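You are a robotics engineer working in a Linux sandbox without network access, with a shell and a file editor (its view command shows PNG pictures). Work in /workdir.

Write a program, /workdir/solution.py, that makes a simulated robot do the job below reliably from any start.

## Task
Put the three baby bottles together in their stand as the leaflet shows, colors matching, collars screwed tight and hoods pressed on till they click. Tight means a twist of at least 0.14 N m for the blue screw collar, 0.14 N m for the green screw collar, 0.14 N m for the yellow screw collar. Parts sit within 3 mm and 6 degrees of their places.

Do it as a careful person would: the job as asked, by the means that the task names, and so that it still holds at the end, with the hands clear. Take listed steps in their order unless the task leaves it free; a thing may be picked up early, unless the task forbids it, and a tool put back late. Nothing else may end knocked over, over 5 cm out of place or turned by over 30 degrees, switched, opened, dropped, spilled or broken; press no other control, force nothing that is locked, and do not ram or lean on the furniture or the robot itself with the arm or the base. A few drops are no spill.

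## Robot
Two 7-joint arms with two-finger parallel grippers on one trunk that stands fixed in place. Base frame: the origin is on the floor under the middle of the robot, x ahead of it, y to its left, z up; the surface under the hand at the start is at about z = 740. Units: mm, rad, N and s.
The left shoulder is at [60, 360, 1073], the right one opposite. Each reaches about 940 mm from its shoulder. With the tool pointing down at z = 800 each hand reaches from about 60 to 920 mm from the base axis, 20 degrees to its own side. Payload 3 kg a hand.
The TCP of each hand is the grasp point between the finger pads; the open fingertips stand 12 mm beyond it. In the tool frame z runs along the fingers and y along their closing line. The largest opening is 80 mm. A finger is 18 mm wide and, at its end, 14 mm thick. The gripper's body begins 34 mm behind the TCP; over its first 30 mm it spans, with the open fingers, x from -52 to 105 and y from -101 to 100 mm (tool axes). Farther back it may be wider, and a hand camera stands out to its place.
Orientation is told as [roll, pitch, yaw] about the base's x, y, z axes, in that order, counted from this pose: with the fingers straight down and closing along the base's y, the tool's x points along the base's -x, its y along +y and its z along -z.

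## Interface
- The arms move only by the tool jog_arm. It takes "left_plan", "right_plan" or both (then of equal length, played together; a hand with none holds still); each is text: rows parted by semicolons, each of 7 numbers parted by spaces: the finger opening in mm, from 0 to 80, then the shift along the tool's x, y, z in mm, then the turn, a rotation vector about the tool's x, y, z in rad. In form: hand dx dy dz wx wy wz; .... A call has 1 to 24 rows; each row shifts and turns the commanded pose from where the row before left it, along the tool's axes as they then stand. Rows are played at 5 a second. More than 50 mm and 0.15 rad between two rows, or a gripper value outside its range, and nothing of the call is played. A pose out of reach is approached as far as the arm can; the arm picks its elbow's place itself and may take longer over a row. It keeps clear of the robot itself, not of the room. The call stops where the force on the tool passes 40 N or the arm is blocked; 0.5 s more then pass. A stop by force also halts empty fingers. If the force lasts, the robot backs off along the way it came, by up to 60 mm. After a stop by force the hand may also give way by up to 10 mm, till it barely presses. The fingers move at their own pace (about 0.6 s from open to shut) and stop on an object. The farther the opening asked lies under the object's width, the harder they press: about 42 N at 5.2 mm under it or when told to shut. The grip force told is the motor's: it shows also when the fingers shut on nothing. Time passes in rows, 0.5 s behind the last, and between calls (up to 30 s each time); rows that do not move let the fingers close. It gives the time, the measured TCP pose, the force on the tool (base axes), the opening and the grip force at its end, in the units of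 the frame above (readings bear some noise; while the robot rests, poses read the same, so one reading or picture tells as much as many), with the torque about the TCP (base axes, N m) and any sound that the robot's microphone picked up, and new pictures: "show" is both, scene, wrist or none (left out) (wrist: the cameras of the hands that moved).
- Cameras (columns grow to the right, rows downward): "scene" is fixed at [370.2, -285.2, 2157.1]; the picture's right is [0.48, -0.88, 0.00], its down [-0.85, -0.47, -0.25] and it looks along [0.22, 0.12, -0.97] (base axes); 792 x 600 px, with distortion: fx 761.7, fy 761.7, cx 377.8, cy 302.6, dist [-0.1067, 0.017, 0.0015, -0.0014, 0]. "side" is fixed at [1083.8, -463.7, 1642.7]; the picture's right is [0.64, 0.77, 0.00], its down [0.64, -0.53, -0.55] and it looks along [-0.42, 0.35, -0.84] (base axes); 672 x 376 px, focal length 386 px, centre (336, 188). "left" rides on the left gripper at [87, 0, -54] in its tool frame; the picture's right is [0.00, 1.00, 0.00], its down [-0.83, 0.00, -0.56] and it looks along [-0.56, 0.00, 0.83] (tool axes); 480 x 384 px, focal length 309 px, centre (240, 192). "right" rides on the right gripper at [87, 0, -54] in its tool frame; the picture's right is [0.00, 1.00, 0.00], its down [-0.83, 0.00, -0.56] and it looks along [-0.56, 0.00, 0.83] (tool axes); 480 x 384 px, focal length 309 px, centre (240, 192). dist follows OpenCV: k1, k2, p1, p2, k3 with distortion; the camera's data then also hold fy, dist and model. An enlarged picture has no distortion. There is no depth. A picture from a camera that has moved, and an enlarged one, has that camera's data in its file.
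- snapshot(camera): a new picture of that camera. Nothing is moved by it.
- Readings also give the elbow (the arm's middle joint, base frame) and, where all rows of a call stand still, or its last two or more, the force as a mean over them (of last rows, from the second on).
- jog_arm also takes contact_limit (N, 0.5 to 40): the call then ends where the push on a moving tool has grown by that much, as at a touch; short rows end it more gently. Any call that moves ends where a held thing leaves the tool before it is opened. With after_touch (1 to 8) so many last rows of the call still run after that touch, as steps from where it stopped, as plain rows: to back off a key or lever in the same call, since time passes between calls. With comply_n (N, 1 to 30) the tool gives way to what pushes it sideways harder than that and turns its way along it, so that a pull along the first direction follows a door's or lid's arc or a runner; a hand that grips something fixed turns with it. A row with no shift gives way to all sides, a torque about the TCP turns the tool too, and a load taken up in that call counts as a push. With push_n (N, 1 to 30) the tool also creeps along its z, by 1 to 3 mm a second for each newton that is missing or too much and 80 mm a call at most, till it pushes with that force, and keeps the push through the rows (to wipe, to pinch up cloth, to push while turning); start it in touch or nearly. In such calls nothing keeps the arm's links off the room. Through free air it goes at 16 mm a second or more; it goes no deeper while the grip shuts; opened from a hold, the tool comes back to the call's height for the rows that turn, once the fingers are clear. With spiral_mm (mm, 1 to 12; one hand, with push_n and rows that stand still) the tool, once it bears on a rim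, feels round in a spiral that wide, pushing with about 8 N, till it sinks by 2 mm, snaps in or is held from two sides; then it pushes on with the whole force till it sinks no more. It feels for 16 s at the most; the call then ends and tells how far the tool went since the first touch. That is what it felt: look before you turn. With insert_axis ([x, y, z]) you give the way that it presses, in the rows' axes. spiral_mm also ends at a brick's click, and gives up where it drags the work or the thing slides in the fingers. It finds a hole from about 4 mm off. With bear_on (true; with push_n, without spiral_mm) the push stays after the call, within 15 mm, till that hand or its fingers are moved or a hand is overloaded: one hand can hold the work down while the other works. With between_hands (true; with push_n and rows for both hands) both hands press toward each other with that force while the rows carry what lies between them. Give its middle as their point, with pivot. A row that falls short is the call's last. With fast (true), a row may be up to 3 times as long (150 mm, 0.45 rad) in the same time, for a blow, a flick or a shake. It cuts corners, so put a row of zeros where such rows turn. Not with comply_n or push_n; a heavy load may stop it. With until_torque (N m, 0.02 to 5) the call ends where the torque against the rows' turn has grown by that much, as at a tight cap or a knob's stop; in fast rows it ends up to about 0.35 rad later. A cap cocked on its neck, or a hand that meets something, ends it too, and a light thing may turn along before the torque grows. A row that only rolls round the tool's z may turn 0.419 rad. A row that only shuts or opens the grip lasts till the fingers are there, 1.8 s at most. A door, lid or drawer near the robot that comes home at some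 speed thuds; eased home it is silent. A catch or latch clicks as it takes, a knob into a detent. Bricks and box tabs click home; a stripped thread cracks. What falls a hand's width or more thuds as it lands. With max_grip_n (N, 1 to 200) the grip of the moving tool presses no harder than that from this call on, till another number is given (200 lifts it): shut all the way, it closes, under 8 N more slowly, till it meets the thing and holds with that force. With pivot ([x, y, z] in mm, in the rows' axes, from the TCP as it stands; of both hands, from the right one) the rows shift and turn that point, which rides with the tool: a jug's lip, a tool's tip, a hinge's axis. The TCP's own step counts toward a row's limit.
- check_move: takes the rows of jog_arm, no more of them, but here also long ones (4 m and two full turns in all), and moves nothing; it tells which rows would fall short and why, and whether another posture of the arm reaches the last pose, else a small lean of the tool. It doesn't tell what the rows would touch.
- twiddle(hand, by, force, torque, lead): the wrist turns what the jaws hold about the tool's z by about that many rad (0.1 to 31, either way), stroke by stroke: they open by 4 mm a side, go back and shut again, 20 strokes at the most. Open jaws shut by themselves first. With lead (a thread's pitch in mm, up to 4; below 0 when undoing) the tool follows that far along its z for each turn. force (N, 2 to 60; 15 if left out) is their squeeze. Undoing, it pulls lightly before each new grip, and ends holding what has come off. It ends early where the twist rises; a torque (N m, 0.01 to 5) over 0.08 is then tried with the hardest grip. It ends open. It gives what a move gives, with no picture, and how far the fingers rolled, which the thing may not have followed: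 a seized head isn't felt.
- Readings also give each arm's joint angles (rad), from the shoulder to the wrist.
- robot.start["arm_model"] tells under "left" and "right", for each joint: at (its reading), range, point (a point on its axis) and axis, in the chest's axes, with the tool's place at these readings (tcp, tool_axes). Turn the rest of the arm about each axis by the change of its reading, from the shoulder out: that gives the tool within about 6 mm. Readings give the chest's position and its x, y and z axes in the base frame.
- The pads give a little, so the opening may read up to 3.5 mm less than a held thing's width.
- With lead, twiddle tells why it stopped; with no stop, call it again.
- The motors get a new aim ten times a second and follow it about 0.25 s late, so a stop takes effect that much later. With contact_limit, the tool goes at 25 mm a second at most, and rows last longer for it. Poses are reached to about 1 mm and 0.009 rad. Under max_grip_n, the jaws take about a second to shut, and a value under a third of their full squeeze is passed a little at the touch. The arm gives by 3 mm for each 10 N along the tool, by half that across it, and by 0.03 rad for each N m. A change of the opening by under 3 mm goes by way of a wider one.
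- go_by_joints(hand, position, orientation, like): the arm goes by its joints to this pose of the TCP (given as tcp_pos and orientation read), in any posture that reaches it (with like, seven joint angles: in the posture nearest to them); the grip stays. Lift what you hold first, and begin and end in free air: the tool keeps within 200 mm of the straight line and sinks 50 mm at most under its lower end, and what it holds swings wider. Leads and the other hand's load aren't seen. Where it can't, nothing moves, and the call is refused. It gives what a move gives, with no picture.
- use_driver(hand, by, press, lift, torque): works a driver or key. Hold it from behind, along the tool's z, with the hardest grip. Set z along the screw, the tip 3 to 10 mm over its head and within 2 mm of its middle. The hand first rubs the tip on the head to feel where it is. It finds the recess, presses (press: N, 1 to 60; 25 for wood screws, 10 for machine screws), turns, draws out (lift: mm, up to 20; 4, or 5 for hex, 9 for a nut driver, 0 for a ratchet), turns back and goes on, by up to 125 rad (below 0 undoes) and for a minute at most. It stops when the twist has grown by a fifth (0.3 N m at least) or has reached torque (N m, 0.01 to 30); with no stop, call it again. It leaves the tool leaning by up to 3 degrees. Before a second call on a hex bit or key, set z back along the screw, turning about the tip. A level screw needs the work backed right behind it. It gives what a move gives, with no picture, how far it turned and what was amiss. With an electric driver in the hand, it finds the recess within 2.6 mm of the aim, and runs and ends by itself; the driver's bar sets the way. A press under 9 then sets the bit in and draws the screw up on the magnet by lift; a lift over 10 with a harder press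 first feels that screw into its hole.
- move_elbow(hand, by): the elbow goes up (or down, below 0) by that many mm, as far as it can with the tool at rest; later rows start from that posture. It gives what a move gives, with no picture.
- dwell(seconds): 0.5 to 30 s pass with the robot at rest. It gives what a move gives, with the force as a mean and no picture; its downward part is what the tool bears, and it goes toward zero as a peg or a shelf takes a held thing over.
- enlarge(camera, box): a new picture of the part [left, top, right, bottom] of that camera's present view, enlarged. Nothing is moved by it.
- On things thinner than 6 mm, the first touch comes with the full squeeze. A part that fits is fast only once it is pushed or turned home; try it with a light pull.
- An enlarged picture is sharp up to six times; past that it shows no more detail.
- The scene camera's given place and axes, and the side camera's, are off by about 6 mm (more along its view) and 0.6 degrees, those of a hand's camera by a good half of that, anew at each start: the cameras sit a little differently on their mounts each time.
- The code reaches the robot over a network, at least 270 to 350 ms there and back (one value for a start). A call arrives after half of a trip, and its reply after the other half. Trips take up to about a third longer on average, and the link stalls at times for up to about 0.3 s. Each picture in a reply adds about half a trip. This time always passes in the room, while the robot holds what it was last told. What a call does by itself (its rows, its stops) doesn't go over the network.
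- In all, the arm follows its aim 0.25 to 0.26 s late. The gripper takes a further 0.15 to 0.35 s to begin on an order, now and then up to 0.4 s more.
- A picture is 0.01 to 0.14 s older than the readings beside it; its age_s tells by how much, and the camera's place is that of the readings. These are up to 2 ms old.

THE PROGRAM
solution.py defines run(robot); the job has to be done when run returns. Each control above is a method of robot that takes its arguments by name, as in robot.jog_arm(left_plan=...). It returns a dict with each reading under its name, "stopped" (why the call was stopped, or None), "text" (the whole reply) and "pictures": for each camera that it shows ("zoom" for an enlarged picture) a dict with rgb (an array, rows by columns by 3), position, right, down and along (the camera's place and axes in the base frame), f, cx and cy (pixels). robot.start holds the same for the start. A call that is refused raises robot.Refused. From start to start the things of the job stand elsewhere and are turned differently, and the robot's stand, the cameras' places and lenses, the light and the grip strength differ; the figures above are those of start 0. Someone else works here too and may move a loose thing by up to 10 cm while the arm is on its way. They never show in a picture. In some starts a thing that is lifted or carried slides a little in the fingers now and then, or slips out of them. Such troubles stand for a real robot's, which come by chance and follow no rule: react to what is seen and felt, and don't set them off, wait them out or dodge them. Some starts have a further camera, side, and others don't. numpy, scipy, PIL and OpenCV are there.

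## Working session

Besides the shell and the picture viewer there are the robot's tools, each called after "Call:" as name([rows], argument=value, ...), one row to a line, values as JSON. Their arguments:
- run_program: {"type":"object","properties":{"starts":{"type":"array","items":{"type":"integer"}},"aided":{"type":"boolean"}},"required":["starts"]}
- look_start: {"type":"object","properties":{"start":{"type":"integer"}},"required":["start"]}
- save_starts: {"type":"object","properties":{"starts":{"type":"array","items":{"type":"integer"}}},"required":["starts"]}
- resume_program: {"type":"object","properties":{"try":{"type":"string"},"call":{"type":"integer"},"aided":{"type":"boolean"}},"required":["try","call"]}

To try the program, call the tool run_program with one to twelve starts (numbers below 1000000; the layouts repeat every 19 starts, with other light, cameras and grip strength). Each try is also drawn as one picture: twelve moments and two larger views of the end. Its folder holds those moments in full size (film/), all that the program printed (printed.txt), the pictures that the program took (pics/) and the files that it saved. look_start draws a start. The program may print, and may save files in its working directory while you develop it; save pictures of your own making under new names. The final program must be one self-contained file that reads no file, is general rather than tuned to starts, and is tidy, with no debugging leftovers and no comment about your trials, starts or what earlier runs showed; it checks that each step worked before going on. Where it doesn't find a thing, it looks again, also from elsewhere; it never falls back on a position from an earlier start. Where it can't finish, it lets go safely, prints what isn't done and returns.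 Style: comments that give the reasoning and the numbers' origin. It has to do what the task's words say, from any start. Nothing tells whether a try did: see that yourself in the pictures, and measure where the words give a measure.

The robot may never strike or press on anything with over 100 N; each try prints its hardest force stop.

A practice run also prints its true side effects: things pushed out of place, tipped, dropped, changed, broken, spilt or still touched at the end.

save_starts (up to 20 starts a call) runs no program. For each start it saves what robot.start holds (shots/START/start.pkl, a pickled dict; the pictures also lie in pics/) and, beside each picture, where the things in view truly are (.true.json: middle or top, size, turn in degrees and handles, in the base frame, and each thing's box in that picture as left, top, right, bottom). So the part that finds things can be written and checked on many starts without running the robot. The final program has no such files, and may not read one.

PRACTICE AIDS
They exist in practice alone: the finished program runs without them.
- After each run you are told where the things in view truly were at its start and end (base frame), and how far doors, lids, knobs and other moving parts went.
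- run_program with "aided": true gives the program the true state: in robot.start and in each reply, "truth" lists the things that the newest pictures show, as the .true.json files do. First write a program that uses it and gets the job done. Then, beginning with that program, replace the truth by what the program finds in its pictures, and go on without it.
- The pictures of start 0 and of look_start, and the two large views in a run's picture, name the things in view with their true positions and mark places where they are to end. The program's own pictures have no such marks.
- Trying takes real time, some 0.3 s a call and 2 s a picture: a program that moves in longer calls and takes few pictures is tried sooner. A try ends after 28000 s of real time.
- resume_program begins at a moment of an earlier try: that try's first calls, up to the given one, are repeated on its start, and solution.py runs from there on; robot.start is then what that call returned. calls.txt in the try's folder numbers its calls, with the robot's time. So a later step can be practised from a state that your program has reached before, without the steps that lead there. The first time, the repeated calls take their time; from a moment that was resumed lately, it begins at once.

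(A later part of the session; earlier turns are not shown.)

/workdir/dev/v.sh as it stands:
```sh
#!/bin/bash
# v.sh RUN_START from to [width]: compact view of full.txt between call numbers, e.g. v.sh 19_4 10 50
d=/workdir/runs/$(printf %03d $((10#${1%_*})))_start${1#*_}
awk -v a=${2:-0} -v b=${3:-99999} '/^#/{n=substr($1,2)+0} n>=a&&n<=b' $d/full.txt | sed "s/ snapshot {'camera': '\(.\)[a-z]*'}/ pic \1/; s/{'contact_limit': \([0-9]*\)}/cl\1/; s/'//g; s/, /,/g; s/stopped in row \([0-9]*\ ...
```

Call:
run_program(starts=[0,1,2,6], aided=true)

```text
start 0: the program ran to its end; ended at 579 s after 291 calls; force stops 0; side effects: none; picture: runs/021_start0/film.png
truly, at the start (base frame, mm): baby bottle stand middle [819.0, 38.0, 754.0], turned -87.0 degrees; blue baby bottle middle [684.0, 11.0, 794.0], turned 75.0 degrees; bottle nipple middle [771.0, 361.0, 761.0], turned 119.0 degrees; green baby bottle middle [649.0, -361.0, 794.0], turned 85.0 degrees; bottle nipple middle [617.0, -72.0, 761.0], turned -179.0 degrees; yellow baby bottle middle [846.0, -256.0, 794.0], turned 40.0 degrees; bottle nipple middle [715.0, -59.0, 761.0], turned -53.0 degrees; blue screw collar middle [845.0, -378.0, 748.0], turned 158.0 degrees; blue bottle hood middle [698.0, 362.0, 762.0], turned 64.0 degrees; green screw collar middle [610.0, -2.0, 748.0], turned 77.0 degrees; green bottle hood middle [849.0, -460.0, 762.0], turned -156.0 degrees; yellow screw collar middle [740.0, -291.0, 748.0], turned 5.0 degrees; yellow bottle hood middle [709.0, 195.0, 762.0], turned 107.0 degrees
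truly, at the end (base frame, mm): baby bottle stand middle [820.0, 38.0, 754.0], turned -88.0 degrees; blue baby bottle middle [816.0, 114.0, 800.0], turned 75.0 degrees; bottle nipple middle [771.0, 361.0, 761.0], turned 119.0 degrees; green baby bottle middle [649.0, -361.0, 794.0], turned 85.0 degrees; bottle nipple middle [817.0, 113.0, 869.0], turned -170.0 degrees; yellow baby bottle middle [846.0, -256.0, 794.0], turned 40.0 degrees; bottle nipple middle [677.0, -112.0, 761.0], turned -63.0 degrees; blue screw collar middle [816.0, 114.0, 852.0], turned -173.0 degrees; blue bottle hood middle [698.0, 362.0, 762.0], turned 64.0 degrees; green screw collar middle [610.0, -2.0, 748.0], turned 77.0 degrees; green bottle hood middle [849.0, -460.0, 762.0], turned -156.0 degrees; yellow screw collar middle [740.0, -291.0, 748.0], turned 5.0 degrees; yellow bottle hood middle [709.0, 195.0, 762.0], turned 107.0 degrees

#101 While trying to put the green bottle's bottle in place: the bottle for the green bottle can't be reached.
#105 While trying to put the green bottle's bottle in place: the bottle for the green bottle can't be reached.
#109 While trying to put the green bottle's bottle in place: the bottle for the green bottle can't be reached.
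#113 While trying to put the yellow bottle's bottle in place: the bottle for the yellow bottle can't be reached.
#117 While trying to put the yellow bottle's bottle in place: the bottle for the yellow bottle can't be reached.
#121 While trying to put the yellow bottle's bottle in place: the bottle for the yellow bottle can't be reached.
#125 While trying to put the yellow bottle's bottle in place: the bottle for the yellow bottle can't be reached.
#129 While trying to put the yellow bottle's bottle in place: the bottle for the yellow bottle can't be reached.
#133 While trying to put the yellow bottle's bottle in place: the bottle for the yellow bottle can't be reached.
#137 While trying to put the yellow bottle's bottle in place: the bottle for the yellow bottle can't be reached.
#141 While trying to put the yellow bottle's bottle in place: the bottle for the yellow bottle can't be reached.
#258 While trying to put the blue bottle's hood in place: the hood for the blue bottle can't be reached.
#262 While trying to put the blue bottle's hood in place: the hood for the blue bottle can't be reached.
#266 While trying to put the blue bottle's hood in place: the hood for the blue bottle can't be reached.
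#270 While trying to put the blue bottle's hood in place: the hood for the blue bottle can't be reached.
#274 While trying to put the blue bottle's hood in place: the hood for the blue bottle can't be reached.
#278 While trying to put the blue bottle's hood in place: the hood for the blue bottle can't be reached.
#282 While trying to put the blue bottle's hood in place: the hood for the blue bottle can't be reached.
#286 While trying to put the blue bottle's hood in place: the hood for the blue bottle can't be reached.
#291 Not done: draw the stand within reach; put the green bottle's bottle in place; put the yellow bottle's bottle in place; put the blue bottle's hood in place; put the green bottle's nipple in place; put the green bottle's collar in place; put the green bottle's hood in place; put the yellow bottle's nipple in place; put the yellow bottle's collar in place; put the yellow bottle's hood in place.
#291 cpu 73 wall 749

start 1: the program ran to its end; ended at 1084 s after 486 calls; force stops 0; side effects: none; picture: runs/021_start1/film.png
truly, at the start (base frame, mm): baby bottle stand middle [698.0, -123.0, 754.0], turned -89.0 degrees; blue baby bottle middle [588.0, -111.0, 794.0], turned -167.0 degrees; bottle nipple middle [601.0, 41.0, 761.0], turned 58.0 degrees; green baby bottle middle [811.0, -176.0, 794.0], turned -81.0 degrees; bottle nipple middle [778.0, -32.0, 761.0], turned -165.0 degrees; yellow baby bottle middle [734.0, -469.0, 794.0], turned 36.0 degrees; bottle nipple middle [611.0, -188.0, 761.0], turned 147.0 degrees; blue screw collar middle [593.0, -353.0, 748.0], turned 143.0 degrees; blue bottle hood middle [650.0, 347.0, 762.0], turned -50.0 degrees; green screw collar middle [811.0, 196.0, 748.0], turned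 15.0 degrees; green bottle hood middle [581.0, -268.0, 762.0], turned 172.0 degrees; yellow screw collar middle [784.0, -351.0, 748.0], turned 96.0 degrees; yellow bottle hood middle [561.0, 162.0, 762.0], turned -49.0 degrees
truly, at the end (base frame, mm): baby bottle stand middle [699.0, -122.0, 754.0], turned -89.0 degrees; blue baby bottle middle [697.0, -47.0, 800.0], turned -169.0 degrees; bottle nipple middle [698.0, -47.0, 869.0], turned 50.0 degrees; green baby bottle middle [698.0, -122.0, 800.0], turned -46.0 degrees; yellow baby bottle middle [699.0, -198.0, 800.0], turned 100.0 degrees; bottle nipple middle [697.0, -122.0, 869.0], turned 130.0 degrees; blue screw collar middle [697.0, -47.0, 852.0], turned -88.0 degrees; blue bottle hood middle [697.0, -47.0, 878.0], turned -81.0 degrees; green screw collar middle [698.0, -122.0, 852.0], turned 1.0 degrees; green bottle hood middle [698.0, -122.0, 877.0], turned -149.0 degrees; yellow screw collar middle [699.0, -198.0, 854.0], turned -25.0 degrees; yellow bottle hood middle [699.0, -198.0, 879.0], turned -55.0 degrees
#486 All three bottles are put together.
#486 cpu 52 wall 1696

start 2: the program ran to its end; ended at 899 s after 391 calls; force stops 6, the hardest at 46 N; side effects: none; picture: runs/021_start2/film.png
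truly, at the start (base frame, mm): baby bottle stand middle [755.0, -34.0, 754.0], turned -94.0 degrees; blue baby bottle middle [760.0, 300.0, 794.0], turned -9.0 degrees; bottle nipple middle [685.0, 404.0, 761.0], turned -3.0 degrees; green baby bottle middle [813.0, -238.0, 794.0], turned -145.0 degrees; bottle nipple middle [601.0, 93.0, 761.0], turned -111.0 degrees; yellow baby bottle middle [759.0, -332.0, 794.0], turned -1.0 degrees; bottle nipple middle [854.0, -25.0, 761.0], turned -45.0 degrees; blue screw collar middle [659.0, -310.0, 748.0], turned -39.0 degrees; blue bottle hood middle [677.0, 313.0, 762.0], turned 156.0 degrees; green screw collar middle [614.0, 205.0, 748.0], turned -106.0 degrees; green bottle hood middle [619.0, -190.0, 762.0], turned -68.0 degrees; yellow screw collar middle [614.0, -83.0, 748.0], turned 81.0 degrees; yellow bottle hood middle [841.0, 171.0, 762.0], turned -7.0 degrees
truly, at the end (base frame, mm): baby bottle stand middle [755.0, -33.0, 754.0], turned -95.0 degrees; blue baby bottle middle [761.0, 43.0, 800.0], turned -34.0 degrees; bottle nipple middle [807.0, -218.0, 863.0], turned -93.0 degrees; green baby bottle middle [755.0, -33.0, 800.0], turned -112.0 degrees; bottle nipple middle [762.0, 43.0, 869.0], turned -115.0 degrees; yellow baby bottle middle [806.0, -219.0, 794.0], turned 0.0 degrees; bottle nipple middle [756.0, -33.0, 869.0], turned 121.0 degrees; blue screw collar middle [761.0, 43.0, 852.0], turned -8.0 degrees; blue bottle hood middle [677.0, 313.0, 762.0], turned 156.0 degrees; green screw collar middle [755.0, -33.0, 852.0], turned -108.0 degrees; green bottle hood middle [619.0, -190.0, 762.0], turned -68.0 degrees; yellow screw collar middle [806.0, -219.0, 852.0], turned 32.0 degrees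; yellow bottle hood middle [841.0, 171.0, 762.0], turned -7.0 degrees
#360 While trying to put the yellow bottle's collar in place: the yellow collar came to rest 4 mm over its place.
#363 EVENT [748, -109, 800, 0] -> yellow bottle [804, -217, 795] t3
#363 While trying to put down the yellow collar: the right arm was stopped in row 20 (right hand): the force on the tool passed its limit at 40 N (the readings are from after the stop); the commanded pose is now the measured one.
#366 While trying to put down the yellow collar: the right arm was stopped in row 3 (right hand): the force on the tool passed its limit at 46 N (the readings are from after the stop); the commanded pose is now the measured one.
#369 While trying to put down the yellow collar: the right arm was stopped in row 3 (right hand): the force on the tool passed its limit at 40 N (the readings are from after the stop); the commanded pose is now the measured one.
#372 While trying to put down the yellow collar: the right arm was stopped in row 3 (right hand): the force on the tool passed its limit at 44 N (the readings are from after the stop); the commanded pose is now the measured one.
#375 While trying to put down the yellow collar: the right arm fell short of its goal.
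#378 While trying to put down the yellow collar: the right arm was stopped in row 3 (right hand): the force on the tool passed its limit at 41 N (the readings are from after the stop); the commanded pose is now the measured one.
#381 While trying to put down the yellow collar: the right arm fell short of its goal.
#384 While trying to put down the yellow collar: the right arm was stopped in row 2 (right hand): the force on the tool passed its limit at 41 N (the readings are from after the stop); the commanded pose is now the measured one.
#391 Not done: check the blue bottle; check the green bottle; check the yellow bottle; put the blue bottle's hood in place; put the green bottle's hood in place; put the yellow bottle's collar in place; put the yellow bottle's hood in place.
#391 cpu 81 wall 1390

start 6: the program ran to its end; ended at 761 s after 399 calls; force stops 0; side effects: none; picture: runs/021_start6/film.png
truly, at the start (base frame, mm): baby bottle stand middle [791.0, -87.0, 754.0], turned 40.0 degrees; blue baby bottle middle [818.0, 79.0, 794.0], turned -77.0 degrees; bottle nipple middle [713.0, -244.0, 761.0], turned -127.0 degrees; green baby bottle middle [836.0, -382.0, 794.0], turned 177.0 degrees; bottle nipple middle [757.0, -413.0, 761.0], turned 174.0 degrees; yellow baby bottle middle [747.0, -339.0, 794.0], turned -71.0 degrees; bottle nipple middle [609.0, -238.0, 761.0], turned 135.0 degrees; blue screw collar middle [926.0, -485.0, 748.0], turned 58.0 degrees; blue bottle hood middle [642.0, 169.0, 762.0], turned 67.0 degrees; green screw collar middle [625.0, 37.0, 748.0], turned 97.0 degrees; green bottle hood middle [743.0, -495.0, 762.0], turned 69.0 degrees; yellow screw collar middle [580.0, -486.0, 748.0], turned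 98.0 degrees; yellow bottle hood middle [706.0, 295.0, 762.0], turned -58.0 degrees
truly, at the end (base frame, mm): baby bottle stand middle [792.0, -86.0, 754.0], turned 40.0 degrees; blue baby bottle middle [733.0, -136.0, 800.0], turned -86.0 degrees; bottle nipple middle [792.0, -86.0, 869.0], turned -105.0 degrees; green baby bottle middle [792.0, -86.0, 800.0], turned 180.0 degrees; bottle nipple middle [757.0, -413.0, 761.0], turned 174.0 degrees; yellow baby bottle middle [747.0, -339.0, 794.0], turned -71.0 degrees; bottle nipple middle [734.0, -135.0, 869.0], turned 141.0 degrees; blue screw collar middle [926.0, -485.0, 748.0], turned 58.0 degrees; blue bottle hood middle [642.0, 169.0, 762.0], turned 67.0 degrees; green screw collar middle [792.0, -86.0, 852.0], turned 59.0 degrees; green bottle hood middle [792.0, -86.0, 877.0], turned 83.0 degrees; yellow screw collar middle [580.0, -486.0, 748.0], turned 98.0 degrees; yellow bottle hood middle [706.0, 295.0, 762.0], turned -58.0 degrees
he hand can't get at the green ring.
#54 While trying to draw the stand within reach: the hand can't get at the green ring.
#56 While trying to draw the stand within reach: the hand can't get at the green ring.
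#58 While trying to draw the stand within reach: the hand can't get at the green ring.
#60 While trying to draw the stand within reach: the hand can't get at the green ring.
#72 EVENT [819, 80, 808, 0] -> blue bottle [743, 37, 835] t1
#75 EVENT [741, 37, 835, 6] -> blue bottle [742, 38, 796] t6
#128 While trying to put the yellow bottle's bottle in place: the bottle for the yellow bottle can't be reached.
#136 While trying to put the yellow bottle's bottle in place: the bottle for the yellow bottle can't be reached.
#144 While trying to put the yellow bottle's bottle in place: the bottle for the yellow bottle can't be reached.
#152 While trying to put the yellow bottle's bottle in place: the bottle for the yellow bottle can't be reached.
#160 While trying to put the yellow bottle's bottle in place: the bottle for the yellow bottle can't be reached.
#168 While trying to put the yellow bottle's bottle in place: the bottle for the yellow bottle can't be reached.
#176 While trying to put the yellow bottle's bottle in place: the bottle for the yellow bottle can't be reached.
#184 While trying to put the yellow bottle's bottle in place: the bottle for the yellow bottle can't be reached.
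#232 While trying to put the blue bottle's collar in place: no hand could get at the blue collar.
#240 While trying to put the blue bottle's collar in place: no hand could get at the blue collar.
#248 While trying to put the blue bottle's collar in place: no hand could get at the blue collar.
#256 While trying to put the blue bottle's collar in place: no hand could get at the blue collar.
#264 While trying to put the blue bottle's collar in place: no hand could get at the blue collar.
#272 While trying to put the blue bottle's collar in place: no hand could get at the blue collar.
#279 While trying to put the blue bottle's collar in place: no hand could get at the blue collar.
#287 While trying to put the blue bottle's collar in place: no hand could get at the blue collar.
#399 Not done: draw the stand within reach; put the yellow bottle's bottle in place; put the blue bottle's collar in place; put the blue bottle's hood in place; put the yellow bottle's nipple in place; put the yellow bottle's collar in place; put the yellow bottle's hood in place.
#399 cpu 100 wall 1055
```

```bash
cd /workdir/dev; grep -n "CHORE" ../runs/021_start1/full.txt | grep -A3 "yellow bottle's collar"; grep -B1 "CHORE" ../runs/021_start1/full.txt | grep -B1 -E "yellow bottle's collar|blue bottle's hood" | cut -c1-60; 
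```

```text
581:      CHORE put the yellow bottle's collar in place
608:      CHORE check the yellow bottle
613:      CHORE screw the yellow collar tight
669:      CHORE put the blue bottle's hood in place
      inspect green collar [-0.16 -0.73 -0.   -0.09 -0.78  0
      CHORE put the yellow bottle's collar in place
--
      inspect yellow collar [-0.08  0.14  0.03 -0.07 -0.67 -
      CHORE put the blue bottle's hood in place
```

```bash
cd /workdir/dev; ./v.sh 21_2 348 364 250 | grep -v "^ stand" | cut -c1-260
```

```text
#348 pic r
#349 feel/approach r n=8 cl4 p=[613.6,-82.7,775.9] o=[-0.004,0.0,0.658] F=[0.4,0.1,0.1] Tz=0.01 w=61.7
#350 feel/approach r n=9 cl4 p=[613.5,-83.2,753.6] o=[-0.004,0.0,0.658] F=[-0.2,0.0,-0.3] Tz=-0.05 w=61.7
#351 feel/close_on r n=3 cl4 p=[612.9,-83.2,754.8] o=[-0.004,0.0,0.658] F=[-0.7,0.3,-0.2] Tz=0.0 w=61.7
#352 grip/close_on r n=1 {g: 25} p=[612.9,-83.3,754.7] o=[-0.003,0.0,0.651] F=[0.0,0.2,-0.2] Tz=0.0 w=45.9
#353 pic r
 held [-0.9 -0.1 14.7] [-0.3 0.2 0. ] 0.32
#354 move/pick r n=3 p=[613.4,-83.7,771.1] o=[-0.003,0.0,0.651] F=[0.1,0.0,-1.4] Tz=0.0 w=45.9 | yellow collar [614,-83,764] t0
#355 move/go r n=15 p=[748.7,-108.8,936.4] o=[-0.002,0.002,0.688] F=[-1.0,-0.4,-0.6] Tz=-0.02 w=45.9 | yellow collar [749,-108,930] t0
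#356 pic r
 grip [-0.08,-0.07,0.46,0.0,-0.01] [0.57]
 grip [-0.34] [0.56]
 inspect yellow bottle [-0.03 0.35 0. 0. 0. 0. 0. ] [0.69] 0.6
#357 feel/approach r n=4 cl4 p=[748.6,-108.3,918.2] o=[-0.002,0.002,0.688] F=[-0.4,0.3,0.6] Tz=0.06 w=45.9 | yellow collar [749,-108,912] t0
#358 feel/approach r n=3 cl4 p=[749.1,-109.5,913.0] o=[-0.002,0.002,0.688] F=[1.4,0.6,-0.2] Tz=0.01 w=45.9 | yellow collar [750,-109,907] t0
#359 feel/approach r n=17 cl4 p=[749.8,-110.3,874.8] o=[-0.002,0.002,0.688] F=[0.5,0.3,0.2] Tz=0.02 w=45.6 STOP r15 force | yellow collar [750,-110,863] t0
 short 9.8 [0.5 0.3 0.2]
#360 mount/work r n=3 {push_n: 6,spiral_mm: 3} p=[749.1,-108.7,869.1] o=[-0.019,0.009,0.677] F=[0.1,-2.4,7.2] Tz=-0.04 w=45.7 [the right tool went since the first touch: [-0.3,2.0,-3.7]] | yellow collar [750,-108,858] t1
 spiral 4.1 [-0.49 0.37 5.77]
While trying to put the yellow bottles collar in place: the yellow collar came to rest 4 mm over its place.
#361 move/recover l n=2 p=[420.5,519.9,1032.4] o=[0.002,0.0,0.002] F=[0.7,0.7,-0.5] Tz=-0.01 w=61.3
#362 dwell {seconds: 1}
 CHORE put down the yellow collar
#363 move/go r n=21 p=[805.5,-218.6,862.1] o=[0.012,-0.007,-0.213] F=[-1.1,0.4,3.8] Tz=-0.02 w=45.7 [stops so far: 1,the hardest at 40 N] STOP r20 force on the tool passed its limit at 40 N (the readings are from after the stop)
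EVENT [748,-109,800,0] -> yellow bottle [804,-217,795] t3 | yellow bottle [804,-217,795] t3 | nipple [806,-219,864] t3 | yellow collar [806,-218,853] t3
While trying to put down the yellow collar: the right arm was r20 force on the tool passed its limit at 40 N (the readings are from after the stop)
#364 move/recover l n=2 p=[420.6,520.0,1032.4] o=[0.002,0.0,0.002] F=[-0.9,0.0,-0.6] Tz=0.03 w=61.3 [stops so far: 1,the hardest at 40 N]
```

```bash
cd /workdir/dev; sed -n 581,669p ../runs/021_start1/full.txt | grep -v -e "stand {" -e snapshot -e approach -e "roll/" -e "move/" | sed "s/'//g; s/, /,/g; s/  */ /g" | cut -c1-250; for s in 0 1 2 6; do echo "start $s"; grep -E -A3 "^ +short" ../runs/021_start$s/full.txt | grep -E "^ +(short|spiral)" | awk '{printf "%s %s; ", $1,$2}'; echo; done
```

```text
 CHORE put the yellow bottles collar in place
#359 t=811.3 grip/close_on r n=1 {max_grip_n: 25} p=[783.8,-351.6,754.8] o=[0.002,0.004,0.049] F=[-0.2,-0.3,0.5] Tz=0.0 w=47.2 
 held [ 0.4 -0.5 14.8] [-0.7 -0.8 0. ] 0.64
 T: yellow collar [785,-352,764] t0
 T: yellow collar [699,-198,931] t0
 grip [-1.04,0.08,1.27,-0.0,-0.01] [0.77]
 grip [-0.52] [0.79]
 inspect yellow bottle [-0.34 0.62 0. 0. 0. 0. 0. ] [0.52] 0.7
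 T: yellow collar [699,-198,912] t0
 T: yellow collar [699,-198,862] t0
#366 t=828.0 feel/lower r n=8 {contact_limit: 3} p=[699.9,-197.7,864.8] o=[0.005,0.002,0.874] F=[-0.6,0.4,0.4] Tz=-0.03 w=47.2 STOP stopped in row 4 (right hand): the force on the tool changed by as much as was asked; the commanded pose now lies on t
 T: nipple [700,-198,869] t1 | yellow bottle [699,-198,800] t1 | yellow collar [700,-198,858] t1
 short -0.5 [-0.6 0.4 0.4]
#367 t=829.5 grip/release r n=1 {max_grip_n: 200} p=[699.4,-197.8,864.7] o=[0.005,0.002,0.885] F=[0.3,-0.6,0.5] Tz=0.02 w=61.2 
 T: nipple [698,-199,869] t0 | yellow collar [698,-199,858] t0
 CHORE check the yellow bottle
 inspect yellow collar [-0. 0.02 0.02 -0.06 -1.78 -0.01 0.01] [0.55 1. ] 0.7
 CHORE screw the yellow collar tight
 inspect yellow collar [ 0.01 -0.01 0.01 -0.07 -1.55 0. 0. ] [0.69 1. ] 0.7
#376 t=845.8 grip/close_on r n=1 {max_grip_n: 200} p=[698.4,-198.2,866.0] o=[0.0,0.007,2.552] F=[0.4,0.5,-0.6] Tz=0.02 w=47.4 
#377 t=847.5 screw/work r n=4 {push_n: 10} p=[698.9,-198.5,865.8] o=[-0.002,0.01,2.552] F=[-1.6,-1.0,10.1] Tz=0.01 w=47.4 
#378 t=851.6 screw/work r n=16 {push_n: 10,until_torque: 0.24} p=[699.0,-198.0,863.3] o=[0.005,-0.004,-1.44] F=[-1.6,-1.5,9.7] Tz=0.01 w=47.4 
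 T: yellow collar [699,-198,856] t0
#379 t=852.8 release/let_go r n=2 p=[698.4,-198.3,863.5] o=[0.003,-0.003,-1.449] F=[0.3,-0.6,0.0] Tz=-0.01 w=47.4 
#380 t=854.3 grip/release r n=1 {max_grip_n: 200} p=[698.4,-198.4,863.5] o=[0.003,-0.003,-1.449] F=[1.0,-0.7,-0.5] Tz=-0.03 w=61.1 
 inspect yellow collar [-0.01 0.09 -0.01 -0.09 -1.83 -0. -0.01] [0.7 1. ] 0.8
#388 t=869.9 grip/close_on r n=1 {max_grip_n: 200} p=[699.4,-197.9,865.2] o=[-0.002,-0.003,2.541] F=[-0.4,-0.2,2.8] Tz=-0.05 w=46.4 
 T: nipple [700,-198,869] t1
#389 t=871.5 screw/work r n=4 {push_n: 10} p=[700.1,-197.6,865.0] o=[0.0,-0.002,2.541] F=[-1.8,-0.7,9.0] Tz=-0.03 w=46.4 
#390 t=875.6 screw/work r n=16 {push_n: 10,until_torque: 0.24} p=[699.7,-198.3,862.9] o=[-0.011,0.002,-1.459] F=[-3.0,1.1,9.7] Tz=0.02 w=46.4 
 T: yellow collar [699,-198,854] t0
#391 t=876.9 release/let_go r n=2 p=[699.3,-198.1,863.2] o=[-0.009,0.002,-1.459] F=[-0.5,-0.8,0.6] Tz=0.02 w=46.4 
#392 t=878.4 grip/release r n=1 {max_grip_n: 200} p=[699.3,-198.1,863.1] o=[-0.009,0.002,-1.459] F=[0.4,-0.2,0.4] Tz=-0.01 w=60.4 
 inspect yellow collar [ 0.83 -0.12 -0.02 -0.03 -1.76 -0. -0.01] [0.74 1. ] 1.0
#401 t=894.6 grip/close_on r n=1 {max_grip_n: 200} p=[701.3,-197.8,864.0] o=[-0.009,0.002,1.351] F=[-0.7,0.0,0.2] Tz=-0.02 w=47.1 
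 T: nipple [702,-199,869] t1 | yellow collar [701,-199,855] t1
#402 t=896.3 screw/work r n=4 {push_n: 28} p=[703.8,-197.0,861.9] o=[-0.024,-0.005,1.351] F=[-3.5,0.2,26.3] Tz=-0.02 w=47.4 
 T: nipple [705,-198,869] t2 | yellow bottle [702,-198,800] t2 | yellow collar [704,-198,855] t2
#403 t=900.6 screw/work r n=22 {push_n: 28,until_torque: 0.24} p=[705.6,-198.5,857.1] o=[-0.005,-0.019,0.084] F=[-1.5,-1.2,3.5] Tz=-0.05 w=47.4 STOP stopped in row 18 (right hand): the torque grew by the amount asked; the commanded pose is now the me
 T: nipple [696,-121,869] t1
#404 t=901.9 release/let_go r n=2 p=[704.9,-198.9,857.0] o=[-0.002,-0.019,0.084] F=[0.2,0.7,0.0] Tz=0.01 w=47.4 
 T: nipple [703,-200,870] t2
#405 t=903.3 grip/release r n=1 {max_grip_n: 200} p=[704.9,-198.9,857.0] o=[-0.002,-0.019,0.084] F=[0.0,-0.1,0.0] Tz=-0.01 w=61.2 
 T: yellow bottle [699,-198,800] t0 | nipple [698,-198,869] t0 | yellow collar [699,-198,854] t0
 inspect yellow collar [-0.08 0.14 0.03 -0.07 -0.67 -0. -0.01] [0.71 1. ] 1.0
 CHORE put the blue bottles hood in place
start 0
short -0.3; short -0.3; short 0.0; 
start 1
short 14.3; spiral -1.4; short -0.3; short 15.8; spiral -1.5; short -0.7; short -0.9; short 0.4; short 8.2; spiral -0.4; short 4.5; spiral -1.7; short -0.5; short 1.3; short 0.0; short 1.2; 
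start 2
short 15.0; spiral 0.1; short -0.7; short 0.0; short 0.5; short -0.6; short -0.1; short 3.1; short 5.8; spiral -0.0; short 9.8; spiral 4.1; 
start 6
short -0.3; short 0.2; short -0.2; short -1.0; short 4.8; spiral -2.2; short -0.0; 
```

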